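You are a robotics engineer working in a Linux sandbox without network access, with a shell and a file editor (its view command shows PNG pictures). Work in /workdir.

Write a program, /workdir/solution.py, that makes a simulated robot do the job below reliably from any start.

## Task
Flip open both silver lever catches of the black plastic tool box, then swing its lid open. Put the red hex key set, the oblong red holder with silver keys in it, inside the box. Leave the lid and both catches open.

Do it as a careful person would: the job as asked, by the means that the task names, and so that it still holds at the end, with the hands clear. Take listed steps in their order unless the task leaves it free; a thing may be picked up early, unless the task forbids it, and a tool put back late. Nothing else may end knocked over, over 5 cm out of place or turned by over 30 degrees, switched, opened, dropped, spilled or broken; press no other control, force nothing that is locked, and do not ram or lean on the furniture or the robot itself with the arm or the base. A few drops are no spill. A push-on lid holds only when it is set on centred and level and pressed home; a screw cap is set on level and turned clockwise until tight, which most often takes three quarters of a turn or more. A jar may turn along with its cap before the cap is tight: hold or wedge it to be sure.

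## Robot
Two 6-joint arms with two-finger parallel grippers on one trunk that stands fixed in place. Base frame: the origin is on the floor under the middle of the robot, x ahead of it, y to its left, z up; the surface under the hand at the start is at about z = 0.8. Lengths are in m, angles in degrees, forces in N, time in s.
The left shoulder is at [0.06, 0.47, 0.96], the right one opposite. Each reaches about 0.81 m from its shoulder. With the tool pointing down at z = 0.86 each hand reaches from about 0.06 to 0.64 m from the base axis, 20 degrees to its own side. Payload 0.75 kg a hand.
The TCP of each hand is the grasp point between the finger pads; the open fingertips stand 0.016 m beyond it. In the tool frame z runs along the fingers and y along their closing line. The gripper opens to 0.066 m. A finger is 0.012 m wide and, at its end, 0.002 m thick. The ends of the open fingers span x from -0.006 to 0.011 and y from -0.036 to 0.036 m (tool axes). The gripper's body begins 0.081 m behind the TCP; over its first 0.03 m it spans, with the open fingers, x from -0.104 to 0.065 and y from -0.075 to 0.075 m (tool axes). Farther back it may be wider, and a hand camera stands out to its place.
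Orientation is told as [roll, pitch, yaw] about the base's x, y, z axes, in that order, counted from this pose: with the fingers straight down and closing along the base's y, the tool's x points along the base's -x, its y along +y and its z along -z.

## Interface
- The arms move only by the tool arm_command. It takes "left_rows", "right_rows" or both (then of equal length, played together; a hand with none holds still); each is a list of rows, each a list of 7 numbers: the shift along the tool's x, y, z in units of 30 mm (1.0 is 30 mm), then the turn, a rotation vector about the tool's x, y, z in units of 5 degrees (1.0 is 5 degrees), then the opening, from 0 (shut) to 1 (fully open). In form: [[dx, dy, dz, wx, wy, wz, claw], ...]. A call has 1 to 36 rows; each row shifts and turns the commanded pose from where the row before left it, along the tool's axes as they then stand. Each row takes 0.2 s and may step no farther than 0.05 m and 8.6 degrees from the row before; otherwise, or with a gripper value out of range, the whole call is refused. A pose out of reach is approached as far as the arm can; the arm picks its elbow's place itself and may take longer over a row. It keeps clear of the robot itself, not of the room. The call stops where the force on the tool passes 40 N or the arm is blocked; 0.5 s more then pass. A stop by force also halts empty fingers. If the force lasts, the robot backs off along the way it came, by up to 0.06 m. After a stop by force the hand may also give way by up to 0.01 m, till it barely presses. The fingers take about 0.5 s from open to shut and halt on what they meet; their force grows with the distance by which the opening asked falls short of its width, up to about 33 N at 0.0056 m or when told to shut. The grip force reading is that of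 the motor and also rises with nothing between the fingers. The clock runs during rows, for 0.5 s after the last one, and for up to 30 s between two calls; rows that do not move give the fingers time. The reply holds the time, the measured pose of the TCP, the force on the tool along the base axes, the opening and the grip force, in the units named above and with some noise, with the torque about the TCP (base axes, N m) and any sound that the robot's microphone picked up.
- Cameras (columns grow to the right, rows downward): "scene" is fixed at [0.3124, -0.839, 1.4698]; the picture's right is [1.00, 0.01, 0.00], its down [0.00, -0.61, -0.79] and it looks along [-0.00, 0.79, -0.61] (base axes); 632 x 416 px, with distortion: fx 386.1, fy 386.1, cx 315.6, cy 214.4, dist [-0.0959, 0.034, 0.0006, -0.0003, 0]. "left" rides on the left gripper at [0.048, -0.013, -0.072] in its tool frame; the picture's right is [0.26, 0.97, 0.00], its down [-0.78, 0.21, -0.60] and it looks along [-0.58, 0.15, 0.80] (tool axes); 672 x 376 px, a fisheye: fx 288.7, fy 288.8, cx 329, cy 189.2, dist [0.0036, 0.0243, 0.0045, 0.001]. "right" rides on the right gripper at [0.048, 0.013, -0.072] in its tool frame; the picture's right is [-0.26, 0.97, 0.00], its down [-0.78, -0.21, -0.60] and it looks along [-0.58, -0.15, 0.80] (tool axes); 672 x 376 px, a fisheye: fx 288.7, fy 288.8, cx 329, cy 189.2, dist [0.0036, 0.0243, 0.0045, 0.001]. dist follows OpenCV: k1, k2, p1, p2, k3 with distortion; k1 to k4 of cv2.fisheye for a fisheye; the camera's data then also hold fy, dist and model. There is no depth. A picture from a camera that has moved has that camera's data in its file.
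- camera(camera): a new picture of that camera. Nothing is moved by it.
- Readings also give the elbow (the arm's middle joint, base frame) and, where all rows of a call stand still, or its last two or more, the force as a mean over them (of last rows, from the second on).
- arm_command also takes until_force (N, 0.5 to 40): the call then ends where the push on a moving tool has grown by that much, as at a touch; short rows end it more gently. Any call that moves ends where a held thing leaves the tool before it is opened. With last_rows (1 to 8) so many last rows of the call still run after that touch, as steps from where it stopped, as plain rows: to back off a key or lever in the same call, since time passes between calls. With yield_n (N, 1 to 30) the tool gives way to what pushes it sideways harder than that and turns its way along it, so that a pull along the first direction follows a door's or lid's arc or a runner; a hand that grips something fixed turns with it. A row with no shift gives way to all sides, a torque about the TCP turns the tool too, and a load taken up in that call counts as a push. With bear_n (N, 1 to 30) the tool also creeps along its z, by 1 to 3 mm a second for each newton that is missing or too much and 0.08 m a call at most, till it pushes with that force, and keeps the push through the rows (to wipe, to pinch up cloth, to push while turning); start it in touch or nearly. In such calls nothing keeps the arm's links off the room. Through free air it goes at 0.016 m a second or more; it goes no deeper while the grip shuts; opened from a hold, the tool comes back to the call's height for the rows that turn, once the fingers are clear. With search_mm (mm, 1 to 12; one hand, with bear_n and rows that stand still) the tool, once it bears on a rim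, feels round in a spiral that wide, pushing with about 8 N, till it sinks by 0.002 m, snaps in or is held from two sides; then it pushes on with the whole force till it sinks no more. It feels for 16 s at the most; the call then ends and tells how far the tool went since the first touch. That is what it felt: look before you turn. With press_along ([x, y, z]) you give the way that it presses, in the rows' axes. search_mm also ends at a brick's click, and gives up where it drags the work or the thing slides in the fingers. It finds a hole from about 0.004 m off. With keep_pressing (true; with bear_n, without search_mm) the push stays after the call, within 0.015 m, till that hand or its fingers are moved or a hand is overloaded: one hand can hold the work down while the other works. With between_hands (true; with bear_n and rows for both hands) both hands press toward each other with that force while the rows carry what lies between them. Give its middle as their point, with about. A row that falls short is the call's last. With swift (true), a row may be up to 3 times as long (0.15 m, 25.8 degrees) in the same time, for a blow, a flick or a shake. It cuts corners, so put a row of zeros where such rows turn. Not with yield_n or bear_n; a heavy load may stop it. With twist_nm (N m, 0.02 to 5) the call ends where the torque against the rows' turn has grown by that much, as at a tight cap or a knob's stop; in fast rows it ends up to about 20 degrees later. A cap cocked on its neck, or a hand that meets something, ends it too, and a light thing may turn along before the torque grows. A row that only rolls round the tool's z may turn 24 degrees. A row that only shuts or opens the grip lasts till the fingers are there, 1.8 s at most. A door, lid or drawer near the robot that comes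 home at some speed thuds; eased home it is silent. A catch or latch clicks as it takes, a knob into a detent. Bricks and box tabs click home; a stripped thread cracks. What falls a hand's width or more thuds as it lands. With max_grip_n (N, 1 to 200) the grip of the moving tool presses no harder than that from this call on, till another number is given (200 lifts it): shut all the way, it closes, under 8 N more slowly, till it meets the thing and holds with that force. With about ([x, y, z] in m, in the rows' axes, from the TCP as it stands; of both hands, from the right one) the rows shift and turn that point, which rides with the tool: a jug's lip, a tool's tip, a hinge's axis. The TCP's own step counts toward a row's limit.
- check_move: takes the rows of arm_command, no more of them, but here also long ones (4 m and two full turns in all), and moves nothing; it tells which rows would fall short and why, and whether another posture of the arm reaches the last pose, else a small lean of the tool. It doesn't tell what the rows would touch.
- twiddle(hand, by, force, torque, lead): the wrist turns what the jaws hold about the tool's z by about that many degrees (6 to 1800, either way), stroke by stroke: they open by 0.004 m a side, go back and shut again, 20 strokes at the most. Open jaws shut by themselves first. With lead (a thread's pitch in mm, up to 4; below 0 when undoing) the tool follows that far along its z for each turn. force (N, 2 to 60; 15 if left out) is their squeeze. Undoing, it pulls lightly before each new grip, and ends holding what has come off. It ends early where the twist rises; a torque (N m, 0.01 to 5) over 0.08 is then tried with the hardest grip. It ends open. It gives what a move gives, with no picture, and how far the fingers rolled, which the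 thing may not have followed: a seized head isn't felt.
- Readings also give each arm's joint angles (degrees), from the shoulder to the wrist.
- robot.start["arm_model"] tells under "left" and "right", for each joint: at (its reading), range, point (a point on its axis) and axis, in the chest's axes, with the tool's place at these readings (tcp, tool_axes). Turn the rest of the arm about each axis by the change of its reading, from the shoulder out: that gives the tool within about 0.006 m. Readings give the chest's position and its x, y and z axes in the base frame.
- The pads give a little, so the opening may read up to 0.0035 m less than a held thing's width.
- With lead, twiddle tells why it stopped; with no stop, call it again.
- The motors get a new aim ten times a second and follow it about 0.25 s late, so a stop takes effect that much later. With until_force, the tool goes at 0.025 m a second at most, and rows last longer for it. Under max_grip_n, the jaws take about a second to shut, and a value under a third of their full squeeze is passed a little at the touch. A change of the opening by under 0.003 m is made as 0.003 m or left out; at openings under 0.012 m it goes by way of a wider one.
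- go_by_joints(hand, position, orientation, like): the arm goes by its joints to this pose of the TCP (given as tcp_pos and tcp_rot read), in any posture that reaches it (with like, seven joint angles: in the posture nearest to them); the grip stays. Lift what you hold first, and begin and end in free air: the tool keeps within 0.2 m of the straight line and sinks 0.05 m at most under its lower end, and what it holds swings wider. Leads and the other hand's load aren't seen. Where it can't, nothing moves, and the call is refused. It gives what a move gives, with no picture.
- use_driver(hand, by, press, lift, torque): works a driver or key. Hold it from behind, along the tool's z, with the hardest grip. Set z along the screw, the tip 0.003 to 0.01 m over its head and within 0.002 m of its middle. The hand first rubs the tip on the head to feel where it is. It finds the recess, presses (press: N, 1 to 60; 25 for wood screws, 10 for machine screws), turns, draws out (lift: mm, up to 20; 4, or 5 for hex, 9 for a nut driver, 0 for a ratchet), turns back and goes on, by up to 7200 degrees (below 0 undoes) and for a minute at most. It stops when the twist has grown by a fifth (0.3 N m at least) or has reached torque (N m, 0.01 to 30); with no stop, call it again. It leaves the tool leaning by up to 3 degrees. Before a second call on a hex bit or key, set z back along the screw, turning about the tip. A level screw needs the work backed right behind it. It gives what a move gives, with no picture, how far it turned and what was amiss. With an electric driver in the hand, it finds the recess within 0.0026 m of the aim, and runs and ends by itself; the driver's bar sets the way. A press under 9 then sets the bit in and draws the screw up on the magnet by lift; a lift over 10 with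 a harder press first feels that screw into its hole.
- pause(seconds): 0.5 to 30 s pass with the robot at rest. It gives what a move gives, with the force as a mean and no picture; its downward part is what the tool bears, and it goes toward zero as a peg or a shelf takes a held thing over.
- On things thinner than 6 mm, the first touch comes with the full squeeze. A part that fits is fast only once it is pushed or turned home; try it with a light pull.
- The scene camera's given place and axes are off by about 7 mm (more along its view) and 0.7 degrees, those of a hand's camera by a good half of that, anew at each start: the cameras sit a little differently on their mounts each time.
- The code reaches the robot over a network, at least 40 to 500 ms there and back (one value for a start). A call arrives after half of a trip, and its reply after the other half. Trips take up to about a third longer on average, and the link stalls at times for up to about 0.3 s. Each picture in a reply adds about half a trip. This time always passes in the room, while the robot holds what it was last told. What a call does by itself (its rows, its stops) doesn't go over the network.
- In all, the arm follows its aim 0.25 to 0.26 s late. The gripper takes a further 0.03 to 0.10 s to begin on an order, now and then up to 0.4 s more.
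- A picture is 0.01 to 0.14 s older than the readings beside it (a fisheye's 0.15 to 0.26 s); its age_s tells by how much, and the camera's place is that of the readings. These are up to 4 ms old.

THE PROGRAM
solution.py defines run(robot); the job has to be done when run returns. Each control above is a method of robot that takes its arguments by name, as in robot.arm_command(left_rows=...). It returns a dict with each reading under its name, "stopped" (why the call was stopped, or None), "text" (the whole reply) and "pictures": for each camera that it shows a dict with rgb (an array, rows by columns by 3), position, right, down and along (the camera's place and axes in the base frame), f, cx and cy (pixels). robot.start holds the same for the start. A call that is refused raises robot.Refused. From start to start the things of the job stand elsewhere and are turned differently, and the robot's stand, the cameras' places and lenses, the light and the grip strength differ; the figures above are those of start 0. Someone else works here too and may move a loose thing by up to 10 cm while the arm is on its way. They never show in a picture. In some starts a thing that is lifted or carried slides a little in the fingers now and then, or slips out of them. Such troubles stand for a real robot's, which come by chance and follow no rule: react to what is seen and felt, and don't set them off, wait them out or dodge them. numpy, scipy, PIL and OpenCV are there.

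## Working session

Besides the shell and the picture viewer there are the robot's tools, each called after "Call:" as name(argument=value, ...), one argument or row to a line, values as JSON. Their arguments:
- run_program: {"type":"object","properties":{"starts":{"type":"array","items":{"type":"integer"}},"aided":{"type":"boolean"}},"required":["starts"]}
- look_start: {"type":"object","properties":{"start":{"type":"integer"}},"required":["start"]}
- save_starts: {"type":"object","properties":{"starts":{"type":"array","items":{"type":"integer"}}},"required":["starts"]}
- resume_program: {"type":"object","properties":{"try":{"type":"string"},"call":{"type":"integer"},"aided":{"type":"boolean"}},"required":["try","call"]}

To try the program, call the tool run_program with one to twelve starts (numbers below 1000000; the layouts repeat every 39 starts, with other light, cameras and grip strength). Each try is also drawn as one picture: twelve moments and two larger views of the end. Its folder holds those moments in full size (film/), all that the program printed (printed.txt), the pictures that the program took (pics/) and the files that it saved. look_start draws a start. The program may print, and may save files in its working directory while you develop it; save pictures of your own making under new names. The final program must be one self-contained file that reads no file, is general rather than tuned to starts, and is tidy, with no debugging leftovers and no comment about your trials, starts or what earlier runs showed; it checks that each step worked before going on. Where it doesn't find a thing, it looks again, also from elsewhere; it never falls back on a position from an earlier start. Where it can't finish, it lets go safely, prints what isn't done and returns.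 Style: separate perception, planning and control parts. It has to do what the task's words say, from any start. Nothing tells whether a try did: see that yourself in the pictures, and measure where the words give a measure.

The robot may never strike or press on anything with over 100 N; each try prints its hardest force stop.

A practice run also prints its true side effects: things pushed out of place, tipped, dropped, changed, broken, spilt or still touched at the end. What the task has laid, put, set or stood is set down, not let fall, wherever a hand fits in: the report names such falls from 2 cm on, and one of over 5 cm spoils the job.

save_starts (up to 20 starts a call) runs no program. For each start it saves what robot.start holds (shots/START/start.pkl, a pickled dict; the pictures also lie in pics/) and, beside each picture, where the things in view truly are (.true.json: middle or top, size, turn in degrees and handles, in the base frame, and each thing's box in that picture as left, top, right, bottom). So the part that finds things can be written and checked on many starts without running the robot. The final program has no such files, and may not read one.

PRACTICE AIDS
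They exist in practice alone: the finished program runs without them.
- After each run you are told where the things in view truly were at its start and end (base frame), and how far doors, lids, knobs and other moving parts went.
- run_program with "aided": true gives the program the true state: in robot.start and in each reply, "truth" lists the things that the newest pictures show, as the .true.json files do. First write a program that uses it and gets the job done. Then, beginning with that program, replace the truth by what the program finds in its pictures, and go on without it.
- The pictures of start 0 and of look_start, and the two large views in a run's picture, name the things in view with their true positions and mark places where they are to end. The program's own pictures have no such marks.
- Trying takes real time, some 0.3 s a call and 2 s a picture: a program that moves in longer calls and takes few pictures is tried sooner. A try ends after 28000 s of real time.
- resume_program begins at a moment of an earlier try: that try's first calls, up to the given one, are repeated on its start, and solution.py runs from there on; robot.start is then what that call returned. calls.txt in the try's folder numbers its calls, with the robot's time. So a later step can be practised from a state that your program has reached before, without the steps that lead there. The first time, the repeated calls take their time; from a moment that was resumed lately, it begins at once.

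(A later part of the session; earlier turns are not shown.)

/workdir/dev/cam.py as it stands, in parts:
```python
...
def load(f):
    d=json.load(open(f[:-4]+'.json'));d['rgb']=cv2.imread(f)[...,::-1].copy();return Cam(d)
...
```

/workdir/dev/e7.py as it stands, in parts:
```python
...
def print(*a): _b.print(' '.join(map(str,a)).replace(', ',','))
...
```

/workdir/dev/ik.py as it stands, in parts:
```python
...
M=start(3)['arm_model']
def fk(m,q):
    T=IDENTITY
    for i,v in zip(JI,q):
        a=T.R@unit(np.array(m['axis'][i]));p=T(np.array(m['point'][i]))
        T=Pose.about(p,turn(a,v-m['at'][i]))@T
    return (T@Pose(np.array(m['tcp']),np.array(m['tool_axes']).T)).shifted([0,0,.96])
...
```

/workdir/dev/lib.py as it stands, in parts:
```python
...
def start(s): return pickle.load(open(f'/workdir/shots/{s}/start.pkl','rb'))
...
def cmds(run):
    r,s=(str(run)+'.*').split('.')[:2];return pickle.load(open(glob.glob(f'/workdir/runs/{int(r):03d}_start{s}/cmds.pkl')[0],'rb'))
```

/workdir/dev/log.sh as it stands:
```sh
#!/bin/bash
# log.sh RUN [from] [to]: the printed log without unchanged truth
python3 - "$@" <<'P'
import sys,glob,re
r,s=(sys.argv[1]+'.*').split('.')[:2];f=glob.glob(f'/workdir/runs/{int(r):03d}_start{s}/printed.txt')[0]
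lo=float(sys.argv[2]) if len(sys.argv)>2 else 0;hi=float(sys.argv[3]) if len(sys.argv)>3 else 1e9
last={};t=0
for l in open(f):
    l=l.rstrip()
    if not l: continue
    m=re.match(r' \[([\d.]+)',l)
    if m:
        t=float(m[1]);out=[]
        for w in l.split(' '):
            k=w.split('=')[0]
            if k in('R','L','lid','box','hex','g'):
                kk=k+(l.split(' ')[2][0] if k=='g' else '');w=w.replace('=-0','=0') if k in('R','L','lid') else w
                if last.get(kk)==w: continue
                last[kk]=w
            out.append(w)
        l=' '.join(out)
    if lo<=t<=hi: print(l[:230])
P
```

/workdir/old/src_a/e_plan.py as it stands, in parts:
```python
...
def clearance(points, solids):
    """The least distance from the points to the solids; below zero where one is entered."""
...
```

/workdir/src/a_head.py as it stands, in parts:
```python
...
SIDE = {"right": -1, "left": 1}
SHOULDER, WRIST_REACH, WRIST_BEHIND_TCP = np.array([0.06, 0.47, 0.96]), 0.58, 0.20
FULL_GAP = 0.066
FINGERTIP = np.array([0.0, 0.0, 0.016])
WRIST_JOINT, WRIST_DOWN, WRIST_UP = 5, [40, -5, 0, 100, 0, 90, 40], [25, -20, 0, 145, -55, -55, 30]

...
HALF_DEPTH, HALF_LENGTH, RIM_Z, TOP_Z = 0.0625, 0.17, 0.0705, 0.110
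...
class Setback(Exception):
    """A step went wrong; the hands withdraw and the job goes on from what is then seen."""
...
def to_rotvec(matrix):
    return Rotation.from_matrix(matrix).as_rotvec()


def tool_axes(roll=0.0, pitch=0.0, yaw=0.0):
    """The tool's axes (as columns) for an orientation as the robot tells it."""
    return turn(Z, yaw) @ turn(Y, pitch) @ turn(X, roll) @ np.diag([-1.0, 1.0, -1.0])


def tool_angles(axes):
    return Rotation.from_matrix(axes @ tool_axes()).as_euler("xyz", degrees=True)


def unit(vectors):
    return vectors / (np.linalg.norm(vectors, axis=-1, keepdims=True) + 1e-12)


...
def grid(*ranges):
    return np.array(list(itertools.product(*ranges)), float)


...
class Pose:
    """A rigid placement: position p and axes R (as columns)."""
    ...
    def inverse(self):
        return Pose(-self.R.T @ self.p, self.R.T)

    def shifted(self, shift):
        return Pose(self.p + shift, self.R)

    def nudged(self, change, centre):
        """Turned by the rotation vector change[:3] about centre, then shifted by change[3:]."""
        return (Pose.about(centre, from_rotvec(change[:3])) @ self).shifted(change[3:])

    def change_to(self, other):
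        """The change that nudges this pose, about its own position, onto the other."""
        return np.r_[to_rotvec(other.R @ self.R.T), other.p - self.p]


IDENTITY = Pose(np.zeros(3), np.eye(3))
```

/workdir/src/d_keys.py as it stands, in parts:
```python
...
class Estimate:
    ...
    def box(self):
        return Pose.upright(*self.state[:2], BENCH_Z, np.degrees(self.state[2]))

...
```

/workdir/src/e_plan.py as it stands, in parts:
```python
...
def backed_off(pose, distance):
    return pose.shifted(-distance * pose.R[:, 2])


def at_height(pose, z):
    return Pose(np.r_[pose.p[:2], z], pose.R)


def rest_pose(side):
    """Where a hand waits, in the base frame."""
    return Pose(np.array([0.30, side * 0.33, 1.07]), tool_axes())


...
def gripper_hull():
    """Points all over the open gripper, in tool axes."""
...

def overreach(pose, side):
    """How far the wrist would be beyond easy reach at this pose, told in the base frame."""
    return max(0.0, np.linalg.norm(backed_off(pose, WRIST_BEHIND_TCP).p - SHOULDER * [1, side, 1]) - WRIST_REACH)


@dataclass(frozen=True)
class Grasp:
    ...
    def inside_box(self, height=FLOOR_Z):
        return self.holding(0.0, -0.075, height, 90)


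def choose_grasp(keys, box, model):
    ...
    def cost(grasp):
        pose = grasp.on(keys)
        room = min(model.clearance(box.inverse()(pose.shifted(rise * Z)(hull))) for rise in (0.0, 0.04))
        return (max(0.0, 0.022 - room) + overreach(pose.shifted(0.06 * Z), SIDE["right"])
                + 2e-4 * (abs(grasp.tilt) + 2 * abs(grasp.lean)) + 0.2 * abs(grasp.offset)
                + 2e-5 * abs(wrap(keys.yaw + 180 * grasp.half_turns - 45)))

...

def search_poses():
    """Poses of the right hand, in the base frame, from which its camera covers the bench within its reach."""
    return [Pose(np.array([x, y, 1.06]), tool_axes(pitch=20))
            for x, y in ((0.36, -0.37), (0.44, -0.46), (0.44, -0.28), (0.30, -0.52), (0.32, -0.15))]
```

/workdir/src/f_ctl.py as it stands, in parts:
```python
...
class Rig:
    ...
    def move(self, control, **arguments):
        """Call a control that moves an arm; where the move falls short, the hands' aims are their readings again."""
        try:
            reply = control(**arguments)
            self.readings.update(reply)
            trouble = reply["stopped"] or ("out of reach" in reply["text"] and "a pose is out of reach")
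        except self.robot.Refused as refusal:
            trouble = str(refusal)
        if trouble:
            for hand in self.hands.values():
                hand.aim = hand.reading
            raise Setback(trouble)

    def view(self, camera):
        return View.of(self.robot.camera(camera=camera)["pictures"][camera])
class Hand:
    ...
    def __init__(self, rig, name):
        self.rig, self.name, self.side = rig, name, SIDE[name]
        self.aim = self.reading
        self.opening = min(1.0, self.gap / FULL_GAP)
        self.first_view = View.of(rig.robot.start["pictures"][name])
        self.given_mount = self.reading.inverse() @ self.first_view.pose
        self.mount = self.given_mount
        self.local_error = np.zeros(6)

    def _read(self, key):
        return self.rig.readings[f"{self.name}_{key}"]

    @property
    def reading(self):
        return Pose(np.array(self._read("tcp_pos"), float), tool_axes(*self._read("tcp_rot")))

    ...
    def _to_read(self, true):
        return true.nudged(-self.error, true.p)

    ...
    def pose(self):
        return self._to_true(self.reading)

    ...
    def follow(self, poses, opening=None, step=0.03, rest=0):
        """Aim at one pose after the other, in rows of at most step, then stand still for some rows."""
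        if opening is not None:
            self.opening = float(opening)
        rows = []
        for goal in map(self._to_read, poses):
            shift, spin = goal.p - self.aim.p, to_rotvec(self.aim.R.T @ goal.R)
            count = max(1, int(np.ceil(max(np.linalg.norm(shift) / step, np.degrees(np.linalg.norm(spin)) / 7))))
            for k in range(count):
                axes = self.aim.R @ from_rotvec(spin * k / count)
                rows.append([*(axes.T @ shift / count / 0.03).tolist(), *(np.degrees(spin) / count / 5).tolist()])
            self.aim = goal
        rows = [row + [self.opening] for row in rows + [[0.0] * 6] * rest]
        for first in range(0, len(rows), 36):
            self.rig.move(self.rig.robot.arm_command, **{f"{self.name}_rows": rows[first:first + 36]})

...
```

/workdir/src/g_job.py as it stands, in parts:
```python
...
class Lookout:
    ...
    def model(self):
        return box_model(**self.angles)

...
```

```bash
cd /workdir && dev/log.sh 23.30 165 330 | grep -v '^look\|^survey' | cut -c1-170 | head -120
```

```text
 [165.3 r3] p=[67,0,193] lag=[3,2,8] F=[-10,-14,-1]
 [166.4 r2] p=[77,0,192] lag=[4,2,8] F=[-10,-13,-1]
 [167.7 r3] p=[-1,4,192] lag=[-2,-4,21] F=[8,16,-3]
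 [170.2 r9] p=[-105,-248,237] lag=[-1,-3,11] F=[2,0,-8] g=66.0
 [172.4 r8] p=[-156,-96,183] lag=[2,3,4] F=[-3,-8,-1]
 [179.9 r16] p=[-23,-178,187] lag=[2,0,4] F=[-11,-6,-3]
keys 16 None
Step: put the hex key set in the box
 [184.2 r15] p=[-56,-281,231] lag=[-5,-1,12] F=[17,5,3]
keys 17 ([332,-347,800],163,0.8,1.0)
Grasp(half_turns=1,tilt=0,lean=0,offset=0)
 [187.2 r10] p=[-79,-255,142] lag=[0,0,-1] F=[1,0,6]
keys 18 ([332,-347,800],164,2.6,0.5)
Grasp(half_turns=1,tilt=0,lean=0,offset=0)
 [189.3 r6] p=[-82,-253,64] lag=[0,-2,-1] F=[3,1,7]
keys 19 ([329,-346,800],164,2.1,0.75)
 [190.8 r3] p=[-85,-256,42] lag=[1,-1,-2] F=[1,2,7]
 [192.3 r4] p=[-84,-255,8] lag=[0,0,-1] F=[2,0,7]
 [193.9 r3] p=[-84,-255,8] lag=[0,0,-1] F=[2,-2,8] g=35.5 hex=[323,-343,814],164
 [196.6 r7] p=[-87,-260,118] lag=[4,2,13] F=[2,1,2] g=0.0 hex=[319,-348,814],163
Setback: stopped in row 7 (right hand): the held thing left the tool; the commanded pose is now the measured one
 [197.4 r1] p=[-87,-260,118] lag=[0,0,0] F=[3,2,2]
 [199.3 r6] p=[-87,-260,186] lag=[1,1,8] F=[2,0,-9]
 [200.6 r3] p=[-111,-241,245] lag=[-1,2,9] F=[2,0,-9] g=65.5
 [202.8 r8] p=[-155,-93,190] lag=[1,0,-2] F=[-1,-3,4]
 [210.1 r16] p=[-24,-178,193] lag=[2,0,-1] F=[-14,-9,-7]
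keys 22 None
Step: put the hex key set in the box
 [214.4 r15] p=[-57,-279,236] lag=[-5,-1,6] F=[17,4,3]
keys 23 ([329,-353,800],163,0.8,1.0)
Grasp(half_turns=1,tilt=0,lean=0,offset=0)
 [217.3 r10] p=[-83,-260,146] lag=[1,-1,-5] F=[2,1,6]
keys 24 ([328,-352,800],163,2.3,0.5)
Grasp(half_turns=1,tilt=0,lean=0,offset=0)
 [219.7 r7] p=[-82,-260,64] lag=[-3,-1,-5] F=[2,1,7]
keys 25 ([326,-352,800],164,2.4,0.5)
 [221.2 r3] p=[-87,-262,41] lag=[-3,1,-5] F=[2,1,8]
 [222.7 r4] p=[-87,-259,9] lag=[-4,0,-5] F=[2,1,7]
 [224.1 r3] p=[-87,-259,9] lag=[-4,0,-5] F=[8,2,13] g=35.5 hex=[320,-347,814],163
 [226.8 r7] p=[-88,-263,122] lag=[2,1,8] F=[3,2,1] g=0.0 hex=[290,-394,814],147 !!heard: thud
Setback: stopped in row 7 (right hand): the held thing left the tool; the commanded pose is now the measured one
 [227.7 r1] p=[-88,-263,122] lag=[0,0,0] F=[4,2,1]
 [229.4 r5] p=[-89,-264,184] lag=[1,0,10] F=[2,-1,-10]
 [230.6 r3] p=[-113,-241,245] lag=[0,2,9] F=[2,1,-9] g=66.0
 [232.9 r8] p=[-157,-96,190] lag=[3,3,-2] F=[-2,-6,2]
 [239.9 r16] p=[-23,-179,191] lag=[2,1,1] F=[-13,-8,-7]
keys 28 None
Step: put the hex key set in the box
 [244.2 r15] p=[-58,-279,235] lag=[-3,-1,7] F=[18,6,2]
keys 29 ([298,-399,800],146,0.8,1.0)
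Grasp(half_turns=1,tilt=0,lean=0,offset=0)
 [247.4 r11] p=[-111,-307,145] lag=[-1,-2,-4] F=[2,0,8]
keys 30 ([297,-400,800],147,2.3,0.5)
Grasp(half_turns=1,tilt=0,lean=0,offset=0)
 [249.7 r7] p=[-115,-309,64] lag=[-2,-1,-4] F=[1,2,8]
keys 31 ([295,-399,800],147,2.5,0.54)
 [251.2 r3] p=[-116,-309,40] lag=[-2,0,-3] F=[2,-1,8]
 [252.7 r4] p=[-115,-306,9] lag=[-4,0,-3] F=[2,0,8]
 [254.2 r3] p=[-115,-307,9] lag=[-4,0,-3] F=[-1,0,6] g=35.5 hex=[290,-393,814],147
 [256.2 r7] p=[-118,-311,121] lag=[3,1,10] F=[1,0,-12] hex=[288,-396,925],146
 [258.0 r11] p=[-88,-301,128] lag=[58,21,-1] F=[0,1,-1] g=0.0 hex=[272,-433,814],149 !!heard: thud
Setback: stopped in row 4 (right hand): the held thing left the tool; the commanded pose is now the measured one
 [258.9 r1] p=[-88,-301,128] lag=[0,0,0] F=[0,2,0]
 [260.7 r6] p=[-90,-302,185] lag=[1,0,9] F=[2,1,-9]
 [262.2 r4] p=[-112,-239,248] lag=[1,1,6] F=[-2,-2,-8] g=66.0
 [264.4 r8] p=[-152,-94,191] lag=[-1,1,-3] F=[-1,-3,3]
 [271.5 r16] p=[-22,-179,193] lag=[1,0,-1] F=[-14,-9,-6]
keys 34 None
Step: put the hex key set in the box
 [275.9 r15] p=[-56,-278,234] lag=[-5,-2,7] F=[17,5,3]
keys 35 ([280,-440,800],148,0.8,1.0)
Grasp(half_turns=1,tilt=0,lean=0,offset=0)
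 [279.2 r12] p=[-132,-348,144] lag=[1,-2,-3] F=[0,1,7]
keys 36 ([278,-441,800],149,1.8,0.75)
Grasp(half_turns=1,tilt=0,lean=0,offset=0)
 [281.5 r7] p=[-130,-348,64] lag=[-3,-2,-3] F=[0,2,8]
keys 37 ([276,-439,800],151,2.4,0.5)
 [283.2 r3] p=[-135,-349,42] lag=[-2,-1,-4] F=[0,0,7]
 [284.6 r4] p=[-134,-348,8] lag=[-4,0,-3] F=[1,2,9]
 [286.1 r3] p=[-134,-348,8] lag=[-4,0,-3] F=[0,0,11] g=35.5
 [288.1 r7] p=[-138,-352,121] lag=[4,0,9] F=[2,-1,-13] hex=[268,-436,927],148
 [291.0 r11] p=[-31,-281,125] lag=[2,2,1] F=[-13,-4,-6] hex=[375,-370,931],-153
 [294.7 r13] p=[4,-74,117] lag=[-1,2,3] F=[-13,-12,-5] hex=[407,-167,919],-94
 [296.4 r3] p=[1,-73,100] lag=[-2,1,-2] F=[3,1,5] hex=[403,-167,903],-93
 [298.3 r6] p=[-1,-73,32] lag=[-2,0,-2] F=[2,2,4] hex=[402,-168,836],-93
 [299.9 r5] p=[0,-73,15] lag=[-1,-2,-7] F=[0,2,14] hex=[402,-168,818],-93
 [300.8 r1] p=[0,-73,15] lag=[0,0,0] F=[-10,-8,3]
 [302.2 r3] p=[0,-73,15] lag=[0,0,0] F=[1,0,3] g=47.5
 [303.1 r1] p=[0,-73,14] lag=[0,0,0] F=[0,1,4]
 [306.2 r12] p=[1,-77,173] lag=[-1,2,21] F=[1,0,-9]
 [309.4 r13] p=[-104,-238,249] lag=[-4,-3,4] F=[11,7,3] g=66.0
 [311.7 r8] p=[-152,-95,188] lag=[-1,3,0] F=[-1,-5,3]
 [319.0 r16] p=[-24,-178,190] lag=[3,0,2] F=[-13,-9,-6]
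keys 42 ([412,-170,804],87,1.5,1.0)
 [322.9 r13] p=[-110,-238,247] lag=[-3,-2,6] F=[11,7,4]
The job is done.
```

```bash
cd /workdir && dev/log.sh 23.11 185 222 | cut -c1-250 | head -50; echo; dev/log.sh 23.24 0 45 | cut -c1-250
```

```text
 [186.1 r6] p=[-69,-254,65] lag=[-1,-1,0] F=[3,2,7]
keys 19 ([458,-303,800],95,2.3,0.75)
 [187.4 r3] p=[-73,-256,40] lag=[0,-1,1] F=[3,1,6]
 [188.8 r4] p=[-73,-256,8] lag=[1,1,2] F=[3,1,6]
 [190.2 r3] p=[-73,-256,8] lag=[1,1,2] F=[-7,-2,5] g=35.4
 [192.2 r7] p=[-78,-259,106] lag=[5,2,24] F=[0,0,-12] hex=[441,-303,913],93
 [195.1 r12] p=[-35,-279,120] lag=[5,-1,7] F=[-16,-5,-5] hex=[485,-323,927],29
look 20 lay_keys_in_box r 0.53 81 box [524,-48] -0.3 moved [12,2,-1] [-0.3,1.6,1.0] local [5,1,3] [0,0,0]
 [198.6 r13] p=[-1,-73,110] lag=[-1,3,10] F=[7,5,3] hex=[506,-121,916],87
look 21 lay_keys_in_box r 0.56 73 box [522,-47] -0.2 moved [-4,-2,-2] [0.3,1.1,-0.5] local [1,-1,1] [0,1,0]
 [200.3 r3] p=[-2,-74,95] lag=[1,3,9] F=[3,1,3] hex=[509,-120,902],89
 [202.1 r6] p=[-2,-74,37] lag=[2,1,6] F=[5,4,5] hex=[510,-119,845],89
 [203.8 r6] p=[-1,-74,10] lag=[3,0,4] F=[12,10,9] hex=[510,-120,818],89
 [204.6 r1] p=[0,-74,10] lag=[3,0,-2] F=[-9,-6,10] hex=[511,-120,818],89
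 [205.4 r1] p=[1,-73,10] lag=[1,-1,-7] F=[0,1,15] hex=[513,-119,818],89
 [206.1 r1] p=[1,-73,10] lag=[0,0,0] F=[-6,-4,9]
 [207.5 r3] p=[1,-73,8] lag=[0,0,2] F=[0,0,7] g=47.4
 [208.3 r1] p=[1,-73,8] lag=[0,0,0] F=[19,12,14] g=47.6
 [210.8 r14] p=[-3,-76,97] lag=[3,2,96] F=[15,11,-2] g=47.4 hex=[512,-119,818],89 !!right hand out of reach,approached as far as the arm can: row 10 (row 10: the arm is stretched; short by 0.008 m and 0.0 degrees)
Setback: a pose is out of reach
 [211.6 r1] p=[-1,-75,101] lag=[-2,-1,-4] F=[13,10,-2]
 [212.6 r8] p=[-2,-75,136] lag=[3,2,58] F=[-6,-6,2] !!right hand out of reach,approached as far as the arm can: row 2 (row 2: the arm is stretched; short by 0.013 m and 0.0 degrees)
Setback: a pose is out of reach
 [213.3 r1] p=[-3,-77,131] lag=[2,1,5] F=[-6,-4,1]
 [214.1 r5] p=[-5,-78,134] lag=[3,2,60] F=[-5,-3,2] !!right hand out of reach,approached as far as the arm can: row 1 (row 1: the arm is stretched; short by 0.007 m and 0.0 degrees)
Setback: a pose is out of reach
 [214.9 r1] p=[-5,-78,134] lag=[0,0,0] F=[-2,-1,2]
 [215.6 r5] p=[-6,-79,132] lag=[2,1,62] F=[2,1,-1] !!right hand out of reach,approached as far as the arm can: row 1 (row 1: the arm is stretched; short by 0.007 m and 0.0 degrees)
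Setback: a pose is out of reach
 [216.4 r1] p=[-6,-79,124] lag=[0,0,8] F=[3,2,-4]
 [217.2 r5] p=[-7,-79,121] lag=[3,2,73] F=[4,3,-6] !!right hand out of reach,approached as far as the arm can: row 1 (row 1: the arm is stretched; short by 0.012 m and 0.0 degrees)
Setback: a pose is out of reach
 [218.0 r1] p=[-7,-79,121] lag=[0,0,0] F=[6,4,-5]
 [218.7 r6] p=[-7,-80,132] lag=[3,2,62] F=[-1,-1,-4] !!right hand out of reach,approached as far as the arm can: row 1 (row 1: the arm is stretched; short by 0.008 m and 0.0 degrees)
Setback: a pose is out of reach
 [219.5 r1] p=[-7,-79,134] lag=[0,0,-3] F=[-1,-1,-3]
 [220.3 r5] p=[-7,-80,144] lag=[2,2,50] F=[-2,-2,-2] !!right hand out of reach,approached as far as the arm can: row 1 (row 1: the arm is stretched; short by 0.01 m and 0.0 degrees)
Setback: a pose is out of reach
 [221.0 r1] p=[-7,-80,144] lag=[0,0,-1] F=[-3,-2,1]
 [222.0 r5] p=[-8,-81,157] lag=[2,2,38] F=[-3,-2,2] !!right hand out of reach,approached as far as the arm can: row 1 (row 1: the arm is stretched; short by 0.005 m and 0.0 degrees)
Setback: a pose is out of reach

 [1.8 r6] p=[301,-327,252] lag=[-1,-3,2] F=[10,8,8] g=66.0 R=0 L=0 lid=0 box=[500,-50,837],-90 hex=[546,-458,814],135
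 [4.8 l11] p=[299,328,253] lag=[0,2,1] F=[10,-7,8] g=66.0
 [6.6 l6] p=[352,360,205] lag=[3,0,0] F=[-15,3,-6]
mount [-2,2,3] 0.9
 [8.3 l3] p=[301,330,251] lag=[-2,0,3] F=[12,-6,8]
 [10.1 r6] p=[352,-360,205] lag=[3,0,0] F=[-15,-2,-6]
mount [-1,-1,-3] 0.85
 [11.7 r3] p=[303,-330,251] lag=[-4,0,3] F=[12,4,7]
 [15.6 r9] p=[341,-156,186] lag=[2,3,-1] F=[-8,-13,-5]
look 2 _survey r 0.75 199 box [494,-44] 0.4 moved [-503,45,2] [0.5,2.8,-0.9] local [0,0,2] [0,1,0]
survey {'lid': 0,'right': 0,'left': 0} true  R=0 L=0 lid=-0 box=[500,-50,837],-90 hex=[546,-458,814],135
Step: open the right catch
 [19.6 r7] p=[-192,-277,252] lag=[-3,-3,4] F=[11,8,5]
 [22.6 l12] p=[-156,101,189] lag=[1,-2,-4] F=[-8,18,-7]
look 3 _survey l 0.73 227 box [504,-52] -2.5 moved [-10,-3,6] [0.1,-3.5,2.4] local [-1,-1,0] [0,-1,0]
survey {'lid': 0,'right': 0,'left': 0} true  R=0 L=0 lid=-0 box=[500,-50,837],-90 hex=[546,-458,814],135
 [22.6 r0] p=[-188,-282,250] lag=[10,78,-25] F=[9,6,3] [31,-15,0,105,-2,88,30]
Setback: it found no way there; nothing moved
 [27.4 l10] p=[-217,376,245] lag=[-3,3,5] F=[11,-7,4]
 [29.9 r9] p=[-157,-110,188] lag=[4,5,-5] F=[-7,-12,-3]
look 4 _survey r 0.71 206 box [500,-54] -2.1 moved [2,2,2] [-0.6,0.7,-0.5] local [0,0,2] [0,0,0]
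survey {'lid': 0,'right': 0,'left': 0} true  R=0 L=0 lid=-0 box=[500,-50,837],-90 hex=[546,-458,814],135
Step: open the right catch
 [33.7 r7] p=[-191,-277,257] lag=[-1,0,-1] F=[11,8,5]
 [36.7 l12] p=[-156,93,188] lag=[0,0,1] F=[-8,18,-7]
look 5 _survey l 0.72 218 box [503,-54] -2.8 moved [-4,-3,0] [0.2,0.1,0.6] local [-1,-1,0] [0,0,0]
survey {'lid': 0,'right': 0,'left': 0} true  R=0 L=0 lid=-0 box=[500,-50,837],-90 hex=[546,-458,814],135
 [42.2 r0] p=[-137,-201,241] lag=[-1,-1,0] F=[0,4,6] [12,-19,0,148,-75,-58,45]
 [45.0 l11] p=[-34,-3,143] lag=[1,3,-3] F=[3,-6,7] g=0.0
```

```bash
cd /workdir/dev && cat lib.py ik.py | head -90; python3 - <<'P'
import pickle,numpy as np
s=pickle.load(open('/workdir/shots/1/start.pkl','rb'))
for k,v in s['arm_model']['right'].items(): print(k,v)
P
grep -h " r0\] \| l0\] " ../runs/02[23]*/printed.txt | sed 's/R=.*hex=[^ ]* //' | cut -c1-140 | head -40
```

```text
import glob,json,pickle,cv2,numpy as np,time
exec(''.join(open(f).read() for f in sorted(glob.glob('/workdir/src/[a-e]_*.py'))),globals())
def start(s): return pickle.load(open(f'/workdir/shots/{s}/start.pkl','rb'))
def truth(s):
    t={}
    for c in ['left','right','scene']:
        for x in json.load(open(f'/workdir/shots/{s}/pics/000_{c}.true.json'))['things']: t[x['name']]=x
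    return t
def loadpic(f):
    d=json.load(open(f[:-4]+'.json'));d['rgb']=cv2.imread(f)[...,::-1].copy();return d
def paint(view,outline=None,sc=1,g=.6,im=None):
    if im is None:
        im=(255*(view.rgb[...,::-1]/255.)**g).astype('uint8');im[view.clear<.5]//=2
        im=cv2.resize(im,None,fx=sc,fy=sc,interpolation=cv2.INTER_CUBIC)
    if outline is not None:
        o=outline.visible_in(view)
        for u,s in zip(view.pixels(o.points),o.looks): cv2.circle(im,np.int32(((u+.5)*sc-.5)*16),16,{1:(0,255,0),-1:(0,0,255),0:(255,255,0),2:(0,255,255)}[s],-1,cv2.LINE_AA,4)
    return im
def sheet(ims,cols,f,sc=1):
    h=max(i.shape[0] for i in ims);w=max(i.shape[1] for i in ims);out=np.zeros((h*((len(ims)+cols-1)//cols),w*cols,3),'uint8')
    for k,i in enumerate(ims): out[k//cols*h:][:i.shape[0],k%cols*w:k%cols*w+i.shape[1]]=i
    cv2.imwrite(f,cv2.resize(out,None,fx=sc,fy=sc,interpolation=cv2.INTER_AREA))
def label(im,t): cv2.putText(im,t,(5,18),0,.6,(0,255,255),2);return im
def looks(run):
    r,s=(str(run)+'.*').split('.')[:2];f=glob.glob(f'/workdir/runs/{int(r):03d}_start{s}/looks.pkl')[0];L=pickle.load(open(f,'rb'))
    for k,e in enumerate(L):
        e['id']=f'{run}.{k}';e['pic']['rgb']=cv2.imdecode(e['pic']['rgb'],1)
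        for n in('pose','read','mount','given','box'): e[n]=e[n] and Pose(*e[n])
        v=View.of(e['pic']);e['view']=replace(v,pose=e['pose']@e['mount'],clear=clear_of_fingers(v,e['mount'],e['gap'],e['step'].startswith('lay_')))
        T=e['truth']
        if 'tool box' in T:
            b=T['tool box'];e['tbox']=Pose.upright(*b['centre'][:2],.8,b['yaw']+90)
            e['tang']={n:T[k]['now'] if k in T else 0 for n,k in(('lid','tool box lid'),('right','right tool box catch'),('left','left tool box catch'))}
    return L
def cmds(run):
    r,s=(str(run)+'.*').split('.')[:2];return pickle.load(open(glob.glob(f'/workdir/runs/{int(r):03d}_start{s}/cmds.pkl')[0],'rb'))
from lib import *
JI=[0,1,3,4,5,6]
M=start(3)['arm_model']
def fk(m,q):
    T=IDENTITY
    for i,v in zip(JI,q):
        a=T.R@unit(np.array(m['axis'][i]));p=T(np.array(m['point'][i]))
        T=Pose.about(p,turn(a,v-m['at'][i]))@T
    return (T@Pose(np.array(m['tcp']),np.array(m['tool_axes']).T)).shifted([0,0,.96])
def ik(h,P,q0):
    def f(q):
        T=fk(M[h],q);return np.r_[T.p-P.p,.2*to_rotvec(T.R@P.R.T),1e-6*(q-q0)]
    r=least_squares(f,np.array(q0,float));return r.x,np.linalg.norm(r.fun[:6])
PRY_GAP=.038
def pry_pose(side, back=0.0, twist=0, slant=22, dip=38, x=-HALF_DEPTH-.004, z=0.055, depth=0.012):
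    lean = turn(X, side * dip) @ turn(Z, side * slant) @ turn(-Y, twist)
    along, closing = lean @ (-side * Y), lean @ (side * X)
    axes = np.stack([np.cross(closing, along), closing, along], 1)
    tip = np.array([x, side * (0.113 - depth), z])
    return backed_off(with_tip_at(tip - side * PRY_GAP / 2 * closing, axes), back)
if __name__=='__main__':
  for h,s in SIDE.items():
    for x in(.40,.45,.50):
      for y in(-.05,-.10):
        B=Pose.upright(x,y,.8,0);q=np.array([-s*35,15,130,s*50,-30,0.]);out=[]
        for P in(pry_pose(s),pry_pose(s,.08),pry_pose(s,.14).shifted([-.02,0,.07]),None,pry_pose(s,twist=50),pry_pose(s,x=-.095,z=.036,dip=48)):
            if P is None: q=q1;continue
            q,e=ik(h,B@P,q)
            if not out:q1=q
            out.append(str(q[[0,2,3,4,5]].round().astype(int).tolist()).replace(' ','')+('!' if e>.002 else ''))
        print(h[0],x,y,*out)
at [48.93, -0.41, 0.0, 73.24, 0.11, 107.61, 48.85]
range [[-175.0, 175.0], [-104.0, 70.0], [0.0, 0.0], [2.0, 178.0], [-175.0, 175.0], [-105.0, 126.0], [-175.0, 175.0]]
point [[0.06, -0.47, -0.0481], [0.06, -0.47, 0.0], [0.06, -0.47, 0.0], [0.0977, -0.4267, 0.3004], [0.2232, -0.2827, 0.3595], [0.286, -0.2106, 0.389], [0.2853, -0.2111, 0.2843]]
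axis [[0.0, 0.0, 1.0], [-0.754, 0.6569, 0.0], [0.0, 0.0, 0.0], [-0.754, 0.6569, 0.0], [0.6276, 0.7203, 0.2953], [-0.7543, 0.6565, 0.0018], [-0.0063, -0.0045, -1.0]]
slides [False, False, False, False, False, False, False]
tcp [0.2848, -0.2115, 0.1893]
tool_axes [[-1.0, -0.0013, 0.0055], [-0.0013, 1.0, -0.0045], [-0.0055, -0.0045, -1.0]]
 [27.1 r0] p=[-109,-198,250] lag=[0,0,0] F=[0,4,7] g=66.0 [12,-20,0,149,-75,-58,45]
 [67.3 r0] p=[-161,-275,252] lag=[1,2,4] F=[-8,-6,-8] g=38.0 [30,-15,0,105,0,91,30]
 [82.4 l0] p=[-105,285,245] lag=[0,0,1] F=[2,-3,5] g=65.8 [12,-19,0,149,-74,-58,45]
 [120.9 l0] p=[-168,375,245] lag=[-2,-1,12] F=[2,0,-8] g=37.8 [30,-14,0,105,0,90,30]
 [28.6 r0] p=[-33,-198,247] lag=[-2,-1,7] F=[11,5,-4] g=66.1 [12,-18,0,149,-75,-58,45]
 [68.8 r0] p=[-113,-274,253] lag=[1,2,5] F=[-6,-5,-7] g=38.1 [30,-15,0,105,0,91,30]
 [85.0 l0] p=[-44,288,243] lag=[-1,1,0] F=[3,-4,5] g=66.1 [12,-19,0,148,-75,-58,45]
 [125.5 l0] p=[-119,374,245] lag=[-1,-1,12] F=[1,1,-9] g=38.1 [30,-14,0,105,0,91,30]
 [28.3 r0] p=[-129,-184,236] lag=[0,0,0] F=[0,3,7] g=66.0 [12,-19,0,148,-75,-58,45]
 [66.4 r0] p=[-150,-286,247] lag=[1,1,4] F=[-8,-4,-9] g=38.0 [30,-15,0,105,0,90,30]
 [82.5 l0] p=[-103,295,235] lag=[-2,1,7] F=[12,-6,-2] g=65.8 [12,-18,0,148,-75,-57,45]
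 [120.7 l0] p=[-168,379,252] lag=[1,-2,5] F=[-9,7,-10] g=38.0 [30,-16,0,106,0,90,31]
 [34.9 r0] p=[-58,-188,228] lag=[-2,-1,6] F=[13,6,-3] g=66.0 [12,-18,0,148,-75,-58,46]
 [77.7 r0] p=[-106,-284,250] lag=[2,1,5] F=[-12,-5,-9] g=38.0 [30,-15,0,105,0,91,30]
 [94.1 l0] p=[-53,296,236] lag=[-3,1,7] F=[11,-5,-3] g=65.9 [12,-18,0,148,-75,-58,45]
 [135.3 l0] p=[-114,378,246] lag=[0,1,12] F=[1,0,-9] g=38.0 [30,-14,0,105,0,90,30]
 [26.7 r0] p=[-171,-180,243] lag=[-1,0,0] F=[0,4,7] g=66.0 [12,-19,0,149,-75,-58,45]
 [68.7 r0] p=[-202,-282,249] lag=[1,2,4] F=[-10,-7,-9] g=38.0 [30,-15,0,105,0,91,30]
 [84.2 l0] p=[-150,305,229] lag=[-2,1,7] F=[11,-5,-3] g=66.0 [12,-18,0,149,-75,-58,45]
 [120.7 l0] p=[-214,387,252] lag=[2,-1,4] F=[-9,5,-8] g=38.0 [30,-15,0,105,0,91,30]
 [27.8 r0] p=[-64,-135,236] lag=[-2,-1,6] F=[10,5,-3] g=66.0 [12,-18,0,149,-75,-58,45]
 [69.2 r0] p=[-104,-231,251] lag=[1,2,3] F=[-8,-5,-8] g=38.0 [30,-15,0,105,0,91,30]
 [85.5 l0] p=[-60,344,234] lag=[-1,0,0] F=[-1,-4,6] g=66.0 [12,-19,0,149,-75,-58,45]
 [29.0 r0] p=[-138,-198,236] lag=[-2,0,5] F=[11,5,-1] g=66.0 [12,-18,0,148,-75,-58,45]
 [73.7 r0] p=[-211,-280,251] lag=[2,1,5] F=[-11,-5,-10] g=38.1 [30,-16,0,106,0,90,30]
 [90.6 l0] p=[-144,291,228] lag=[-3,1,6] F=[12,-6,-3] g=65.8 [12,-18,0,148,-75,-58,45]
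 [132.5 l0] p=[-206,385,244] lag=[-1,-1,11] F=[1,1,-10] g=37.8 [30,-14,0,105,0,91,30]
 [22.6 r0] p=[-188,-282,250] lag=[10,78,-25] F=[9,6,3] g=66.0 [31,-15,0,105,-2,88,30]
 [42.2 r0] p=[-137,-201,241] lag=[-1,-1,0] F=[0,4,6] g=66.0 [12,-19,0,148,-75,-58,45]
 [81.7 r0] p=[-205,-285,245] lag=[-2,1,11] F=[2,0,-10] g=37.9 [30,-14,0,105,0,91,30]
 [98.5 l0] p=[-172,280,228] lag=[-3,0,6] F=[12,-6,-3] g=65.8 [12,-18,0,148,-75,-58,45]
 [138.7 l0] p=[-208,379,246] lag=[0,-1,8] F=[-5,4,-9] g=37.8 [30,-15,0,105,0,90,30]
 [25.3 r0] p=[-48,-196,237] lag=[-1,0,0] F=[-2,3,6] g=66.0 [12,-19,0,148,-75,-58,45]
 [62.6 r0] p=[-107,-286,251] lag=[1,2,4] F=[-8,-6,-8] g=38.1 [30,-15,0,105,0,91,30]
 [77.8 l0] p=[-55,290,220] lag=[-2,1,7] F=[15,-6,-3] g=66.0 [12,-18,0,149,-75,-57,45]
 [115.2 l0] p=[-103,387,240] lag=[-1,0,12] F=[1,1,-10] g=37.8 [30,-14,0,105,0,90,30]
 [27.3 r0] p=[-63,-137,234] lag=[0,-1,0] F=[0,4,8] g=66.0 [12,-20,0,148,-75,-58,45]
 [67.5 r0] p=[-102,-236,249] lag=[1,2,4] F=[-9,-6,-9] g=38.0 [30,-16,0,106,0,90,30]
 [83.8 l0] p=[-60,337,229] lag=[-2,1,8] F=[11,-5,-4] g=66.0 [12,-18,0,149,-74,-58,45]
 [124.1 l0] p=[-111,425,245] lag=[-2,-1,11] F=[2,0,-7] g=38.0 [30,-14,0,105,0,91,30]
```

View /workdir/runs/023_start30/film.png

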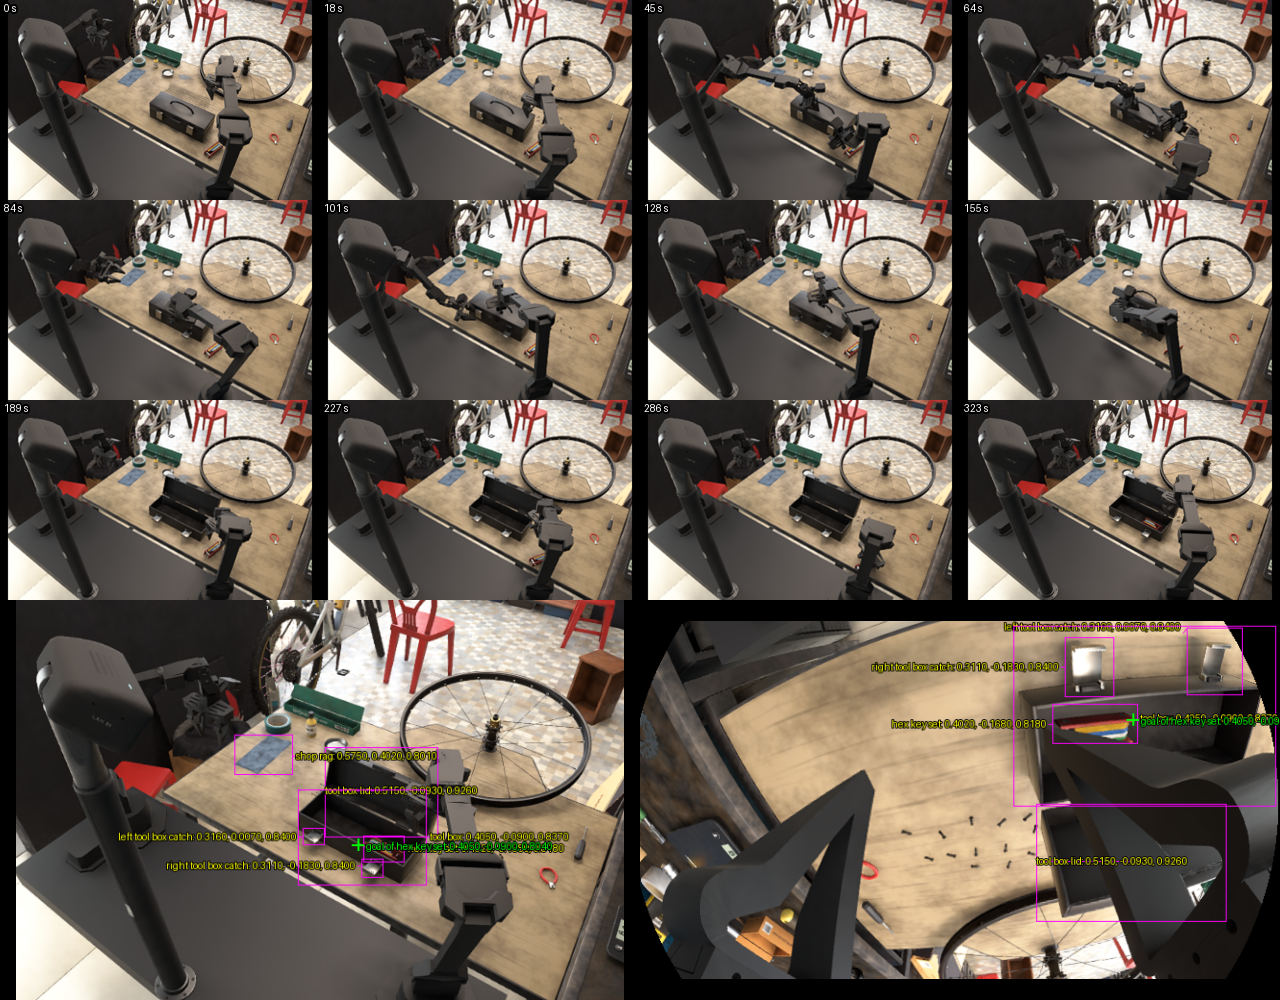

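```bash
cd /workdir/dev && dev=1 python3 - <<'P'
from ik import *
for run in ('23.30','23.12','23.25','23.11','22.1','22.2'):
    C,_=cmds(run)
    print(run,[(c['r']['time'],c['r']['right_finger_gap'],c['r']['right_finger_force']) for c in C if 'pick_keys' in c['by'] and 'set_gap' in c['by'] or 'lay_keys_in_box' in c['by']][:7])
# direct joint path
for qa,qb in (([31,-15,105,-2,88,30],[12,-19,148,-75,-58,45]),):
    qa,qb=np.array(qa,float),np.array(qb,float);A,B=fk(M['right'],qa),fk(M['right'],qb)
    for t in np.linspace(0,1,11):
        T=fk(M['right'],qa+t*(qb-qa));d=unit(B.p-A.p);v=T.p-A.p;s=np.clip(v@d,0,np.linalg.norm(B.p-A.p))
        print(round(t,1),T.p.round(3),round(np.linalg.norm(v-s*d),3),T.R[:,2].round(2))
m=M['right'];P=np.array(m['point']);print(np.linalg.norm(P[3]-P[1]),np.linalg.norm(P[5]-P[3]),np.linalg.norm(np.array(m['tcp'])-P[5]))
for e in (2,10,20,30): print(e,np.linalg.norm(backed_off(fk(m,[0,0,e,0,90,0]),.2).p-[.06,-.47,.96]))
P
../dev/log.sh 23.12 183 200 | cut -c1-200
```

```text
23.30 [(193.9, 0.0355, 33.2), (196.6, 0.0, 24.7), (224.1, 0.0355, 33.5), (226.8, 0.0, 24.8), (254.2, 0.0355, 33.5), (256.2, 0.0355, 33.4), (258.0, 0.0, 22.8)]
23.12 [(194.3, 0.0355, 33.3), (196.4, 0.0, 26.0), (232.7, 0.0355, 33.0), (234.8, 0.0355, 32.8), (236.8, 0.0355, 32.7), (240.5, 0.0355, 32.7), (242.2, 0.0355, 32.5)]
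23.25 [(185.7, 0.0354, 30.0), (187.7, 0.0354, 29.9), (191.7, 0.0354, 29.9), (195.1, 0.0354, 30.4), (196.6, 0.0354, 29.9), (198.3, 0.0354, 30.0), (199.9, 0.0354, 29.8)]
23.11 [(190.2, 0.0354, 32.6), (192.2, 0.0354, 33.0), (195.1, 0.0354, 32.3), (198.6, 0.0354, 32.6), (200.3, 0.0354, 33.0), (202.1, 0.0354, 33.4), (203.8, 0.0354, 33.1)]
22.1 [(189.7, 0.0355, 30.7), (191.6, 0.0355, 30.9), (193.4, 0.0355, 30.9), (197.0, 0.0355, 30.9), (198.6, 0.0355, 31.1), (200.4, 0.0355, 30.8), (202.2, 0.0355, 30.6)]
22.2 [(201.2, 0.0357, 33.5), (203.5, 0.0357, 33.1), (206.7, 0.0357, 32.9), (210.5, 0.0357, 32.6), (212.1, 0.0357, 33.1), (214.0, 0.0357, 33.2), (215.7, 0.0353, 33.2)]
0.0 [ 0.309 -0.328  1.066] 0.0 [ 0.05 -0.01 -1.  ]
0.1 [ 0.356 -0.341  1.052] 0.05 [ 0.27 -0.03 -0.96]
0.2 [ 0.396 -0.352  1.048] 0.092 [ 0.47 -0.03 -0.88]
0.3 [ 0.429 -0.358  1.05 ] 0.124 [ 0.64 -0.01 -0.77]
0.4 [ 0.452 -0.356  1.056] 0.145 [ 0.77  0.05 -0.64]
0.5 [ 0.463 -0.346  1.062] 0.154 [ 0.84  0.16 -0.51]
0.6 [ 0.461 -0.328  1.065] 0.15 [ 0.86  0.3  -0.4 ]
0.7 [ 0.445 -0.306  1.064] 0.132 [ 0.83  0.47 -0.31]
0.8 [ 0.416 -0.282  1.058] 0.1 [ 0.73  0.64 -0.25]
0.9 [ 0.374 -0.262  1.05 ] 0.055 [ 0.57  0.8  -0.2 ]
1.0 [ 0.321 -0.247  1.042] 0.0 [ 0.37  0.92 -0.16]
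0.3058496689551911 0.29999534996396193 0.19971564785965068
2 0.6037397402791571
10 0.6056846833027671
20 0.6039669135803294
30 0.5976530446685044
 [183.3 r15] p=[-69,-283,231] lag=[-3,-2,10] F=[15,4,2]
keys 17 ([294,-372,800],63,0.4,1.0)
Grasp(half_turns=0,tilt=0,lean=0,offset=0)
 [187.5 r16] p=[-130,-279,144] lag=[0,-1,-1] F=[1,0,6]
keys 18 ([292,-374,800],63,1.8,0.75)
Grasp(half_turns=0,tilt=0,lean=0,offset=0)
 [189.9 r7] p=[-133,-282,64] lag=[-1,-2,-2] F=[1,1,7]
keys 19 ([290,-374,800],62,1.6,1.0)
 [191.4 r3] p=[-137,-284,40] lag=[0,0,-1] F=[2,1,7]
 [192.9 r4] p=[-135,-283,8] lag=[0,1,0] F=[2,2,7]
 [194.3 r3] p=[-135,-283,8] lag=[0,1,0] F=[1,0,8] g=35.5 hex=[280,-376,814],-118
 [196.4 r7] p=[-141,-287,76] lag=[5,2,55] F=[-2,0,-1] g=0.0 hex=[273,-379,814],-119
Setback: stopped in row 5 (right hand): the held thing left the tool; the commanded pose is now the measured one
 [197.3 r1] p=[-141,-287,76] lag=[0,0,0] F=[-1,-1,-1]
 [199.8 r9] p=[-141,-287,188] lag=[0,0,7] F=[0,2,-8]
```

```bash
cd /workdir/dev && grep -h Grasp ../runs/02[123]*/printed.txt | sort | uniq -c; python3 - <<'P'
from ik import *
for run in ('23.11','23.16','23.24','23.12','23.30','22.1'):
    C,_=cmds(run);best={}
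    for c in C:
        h=c['hand'];r=c['r'];P=Pose(np.array(c['aim'][0]),c['aim'][1]);Q=Pose(np.array(r[h+'_tcp_pos']),tool_axes(*r[h+'_tcp_rot']))
        d=[round(float(np.linalg.norm(backed_off(T,.2).p-SHOULDER*[1,SIDE[h],1])),3) for T in (P,Q)]
        k=h[0]+':'+[b for b in c['by'] if b not in('follow','creep','settle','push','bear','relax','set_gap','_survey','change_posture')][-1]
        best[k]=max(best.get(k,[0]),d+[round(r[h+'_joint angles'][3])])
    print(run,{k:v for k,v in best.items() if v[0]>.56})
P
```

```text
     32 Grasp(half_turns=0,tilt=0,lean=0,offset=0)
     12 Grasp(half_turns=1,tilt=0,lean=0,offset=0)
23.11 {'r:withdraw': [0.638, 0.606, 13], 'r:open_lid': [0.573, 0.57, 51], 'r:keys_in_box': [0.592, 0.589, 38], 'r:lay_keys_in_box': [0.599, 0.598, 29]}
23.16 {'r:withdraw': [0.626, 0.606, 13], 'r:open_lid': [0.566, 0.565, 54], 'r:keys_in_box': [0.579, 0.578, 46], 'r:lay_keys_in_box': [0.597, 0.597, 30]}
23.24 {'r:withdraw': [0.629, 0.606, 12], 'l:hold_box': [0.564, 0.565, 54], 'r:open_lid': [0.567, 0.566, 53], 'r:keys_in_box': [0.57, 0.569, 52], 'r:lay_keys_in_box': [0.598, 0.597, 31]}
23.12 {'l:hold_box': [0.564, 0.566, 53]}
23.30 {'l:hold_box': [0.563, 0.564, 54]}
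22.1 {'r:withdraw': [0.592, 0.591, 37], 'l:hold_box': [0.566, 0.569, 51], 'r:lay_keys_in_box': [0.562, 0.56, 56]}
```

```bash
cd /workdir && cp -r src old/src_b && python3 - <<'P'
import re
def sub(f,a,b,n=1):
    t=open(f).read();assert t.count(a)>=1,(f,a);open(f,'w').write(t.replace(a,b) if n==0 else t.replace(a,b,n))
sub('src/a_head.py','''SHOULDER, WRIST_REACH, WRIST_BEHIND_TCP = np.array([0.06, 0.47, 0.96]), 0.58, 0.20
''','''SHOULDER = np.array([0.06, 0.47, 0.96])
EASY_REACH, FULL_REACH, WRIST_BEHIND_TCP = 0.58, 0.60, 0.20
''')
sub('src/a_head.py','[40, -5, 0, 100, 0, 90, 40], [25, -20, 0, 145, -55, -55, 30]','[30, -15, 0, 105, 0, 90, 30], [12, -19, 0, 148, -75, -58, 45]')
sub('src/a_head.py','''        return np.r_[to_rotvec(other.R @ self.R.T), other.p - self.p]
''','''        return np.r_[to_rotvec(other.R @ self.R.T), other.p - self.p]

    def way_to(self, other, count):
        """So many poses, evenly spaced from this one to the other."""
        return [self.nudged(share * self.change_to(other), self.p) for share in np.linspace(0, 1, count)]
''')
sub('src/e_plan.py','''def overreach(pose, side):
    """How far the wrist would be beyond easy reach at this pose, told in the base frame."""
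    return max(0.0, np.linalg.norm(backed_off(pose, WRIST_BEHIND_TCP).p - SHOULDER * [1, side, 1]) - WRIST_REACH)


''','''def room_at(poses, hull, box, model):
    """The least distance between the box and a hull that takes these poses, told in the base frame."""
    return min(model.clearance(box.inverse()(pose(hull))) for pose in poses)


''')
sub('src/e_plan.py','''def rest_pose(side):''','''def shoulder_to_wrist(pose, side):
    """For a pose told in the base frame, as in the next two."""
    return backed_off(pose, WRIST_BEHIND_TCP).p - SHOULDER * [1, side, 1]


def overreach(pose, side):
    return max(0.0, np.linalg.norm(shoulder_to_wrist(pose, side)) - EASY_REACH)


def within_reach(pose, side):
    """The pose, drawn level toward the shoulder if the arm cannot stretch so far."""
    away = shoulder_to_wrist(pose, side)
    beyond = np.hypot(*away[:2]) - np.sqrt(max(0.0, FULL_REACH ** 2 - away[2] ** 2))
    return pose.shifted(-max(0.0, beyond) * unit(away * [1, 1, 0]))


def rest_pose(side):''')
sub('src/e_plan.py','''        room = min(model.clearance(box.inverse()(pose.shifted(rise * Z)(hull))) for rise in (0.0, 0.04))
        return (max(0.0, 0.022 - room) + overreach(pose.shifted(0.06 * Z), SIDE["right"])
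''','''        room = room_at([pose, pose.shifted(0.04 * Z)], hull, box, model)
        farthest = (pose.shifted(0.06 * Z), box @ grasp.inside_box(RIM_Z + 0.05))
        return (max(0.0, 0.022 - room) + sum(overreach(far, SIDE["right"]) for far in farthest)
''')
sub('src/e_plan.py','''def search_poses():''','''def carry_way(start, goal, box, model):
    """Poses from the grasp up to the goal; the set travels close over the bench where the box leaves room."""
    hull = np.vstack([gripper_hull(), grid(np.linspace(-0.065, 0.065, 5), (-0.018, 0.018), (0.025,))])
    first, last = (at_height(pose, start.p[2] + 0.04) for pose in (start, goal))
    if room_at(first.way_to(last, 12), hull, box, model) > 0.018:
        return [first, last, goal]
    return [at_height(start, goal.p[2]), goal]


def search_poses():''')
sub('src/f_ctl.py','''        for goal in map(self._to_read, poses):
''','''        for pose in poses:
            goal = within_reach(self._to_read(pose), self.side)
''')
sub('src/f_ctl.py','''        self.local_error = np.zeros(6)
        self.aim = pose
        self.rig.move(self.rig.robot.go_by_joints, hand=self.name, position=pose.p.tolist(),
                      orientation=tool_angles(pose.R).tolist(), like=posture)
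''','''        self.local_error = np.zeros(6)
        for rise in (0.0, 0.01, 0.02):
            self.aim = pose.shifted(rise * Z)
            with contextlib.suppress(NoWay):
                return self.rig.move(self.rig.robot.go_by_joints, hand=self.name, position=self.aim.p.tolist(),
                                     orientation=tool_angles(pose.R).tolist(), like=posture)
        raise NoWay(f"the {self.name} arm finds no way into its next posture")
''')
sub('src/f_ctl.py','''        try:
            reply = control(**arguments)
            self.readings.update(reply)
            trouble = reply["stopped"] or ("out of reach" in reply["text"] and "a pose is out of reach")
        except self.robot.Refused as refusal:
            trouble = str(refusal)
        if trouble:
            for hand in self.hands.values():
                hand.aim = hand.reading
            raise Setback(trouble)
''','''        try:
            reply = control(**arguments)
        except self.robot.Refused as refusal:
            raise NoWay(str(refusal)) from refusal
        self.readings.update(reply)
        if reply["stopped"] or "out of reach" in reply["text"]:
            for hand in self.hands.values():
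                hand.aim = hand.reading
            raise Setback(reply["stopped"] or "a pose is out of reach")
''')
P
sed -n 1,30p src/f_ctl.py
```

```text
# ======================================================================================
# Control: the hands
# ======================================================================================

class Rig:
    """The robot with its latest readings."""

    def __init__(self, robot):
        self.robot = robot
        self.readings = dict(robot.start)
        self.estimate = Estimate()
        self.hands = {name: Hand(self, name) for name in SIDE}

    def move(self, control, **arguments):
        """Call a control that moves an arm; where the move falls short, the hands' aims are their readings again."""
        try:
            reply = control(**arguments)
        except self.robot.Refused as refusal:
            raise NoWay(str(refusal)) from refusal
        self.readings.update(reply)
        if reply["stopped"] or "out of reach" in reply["text"]:
            for hand in self.hands.values():
                hand.aim = hand.reading
            raise Setback(reply["stopped"] or "a pose is out of reach")

    def view(self, camera):
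        return View.of(self.robot.camera(camera=camera)["pictures"][camera])
```

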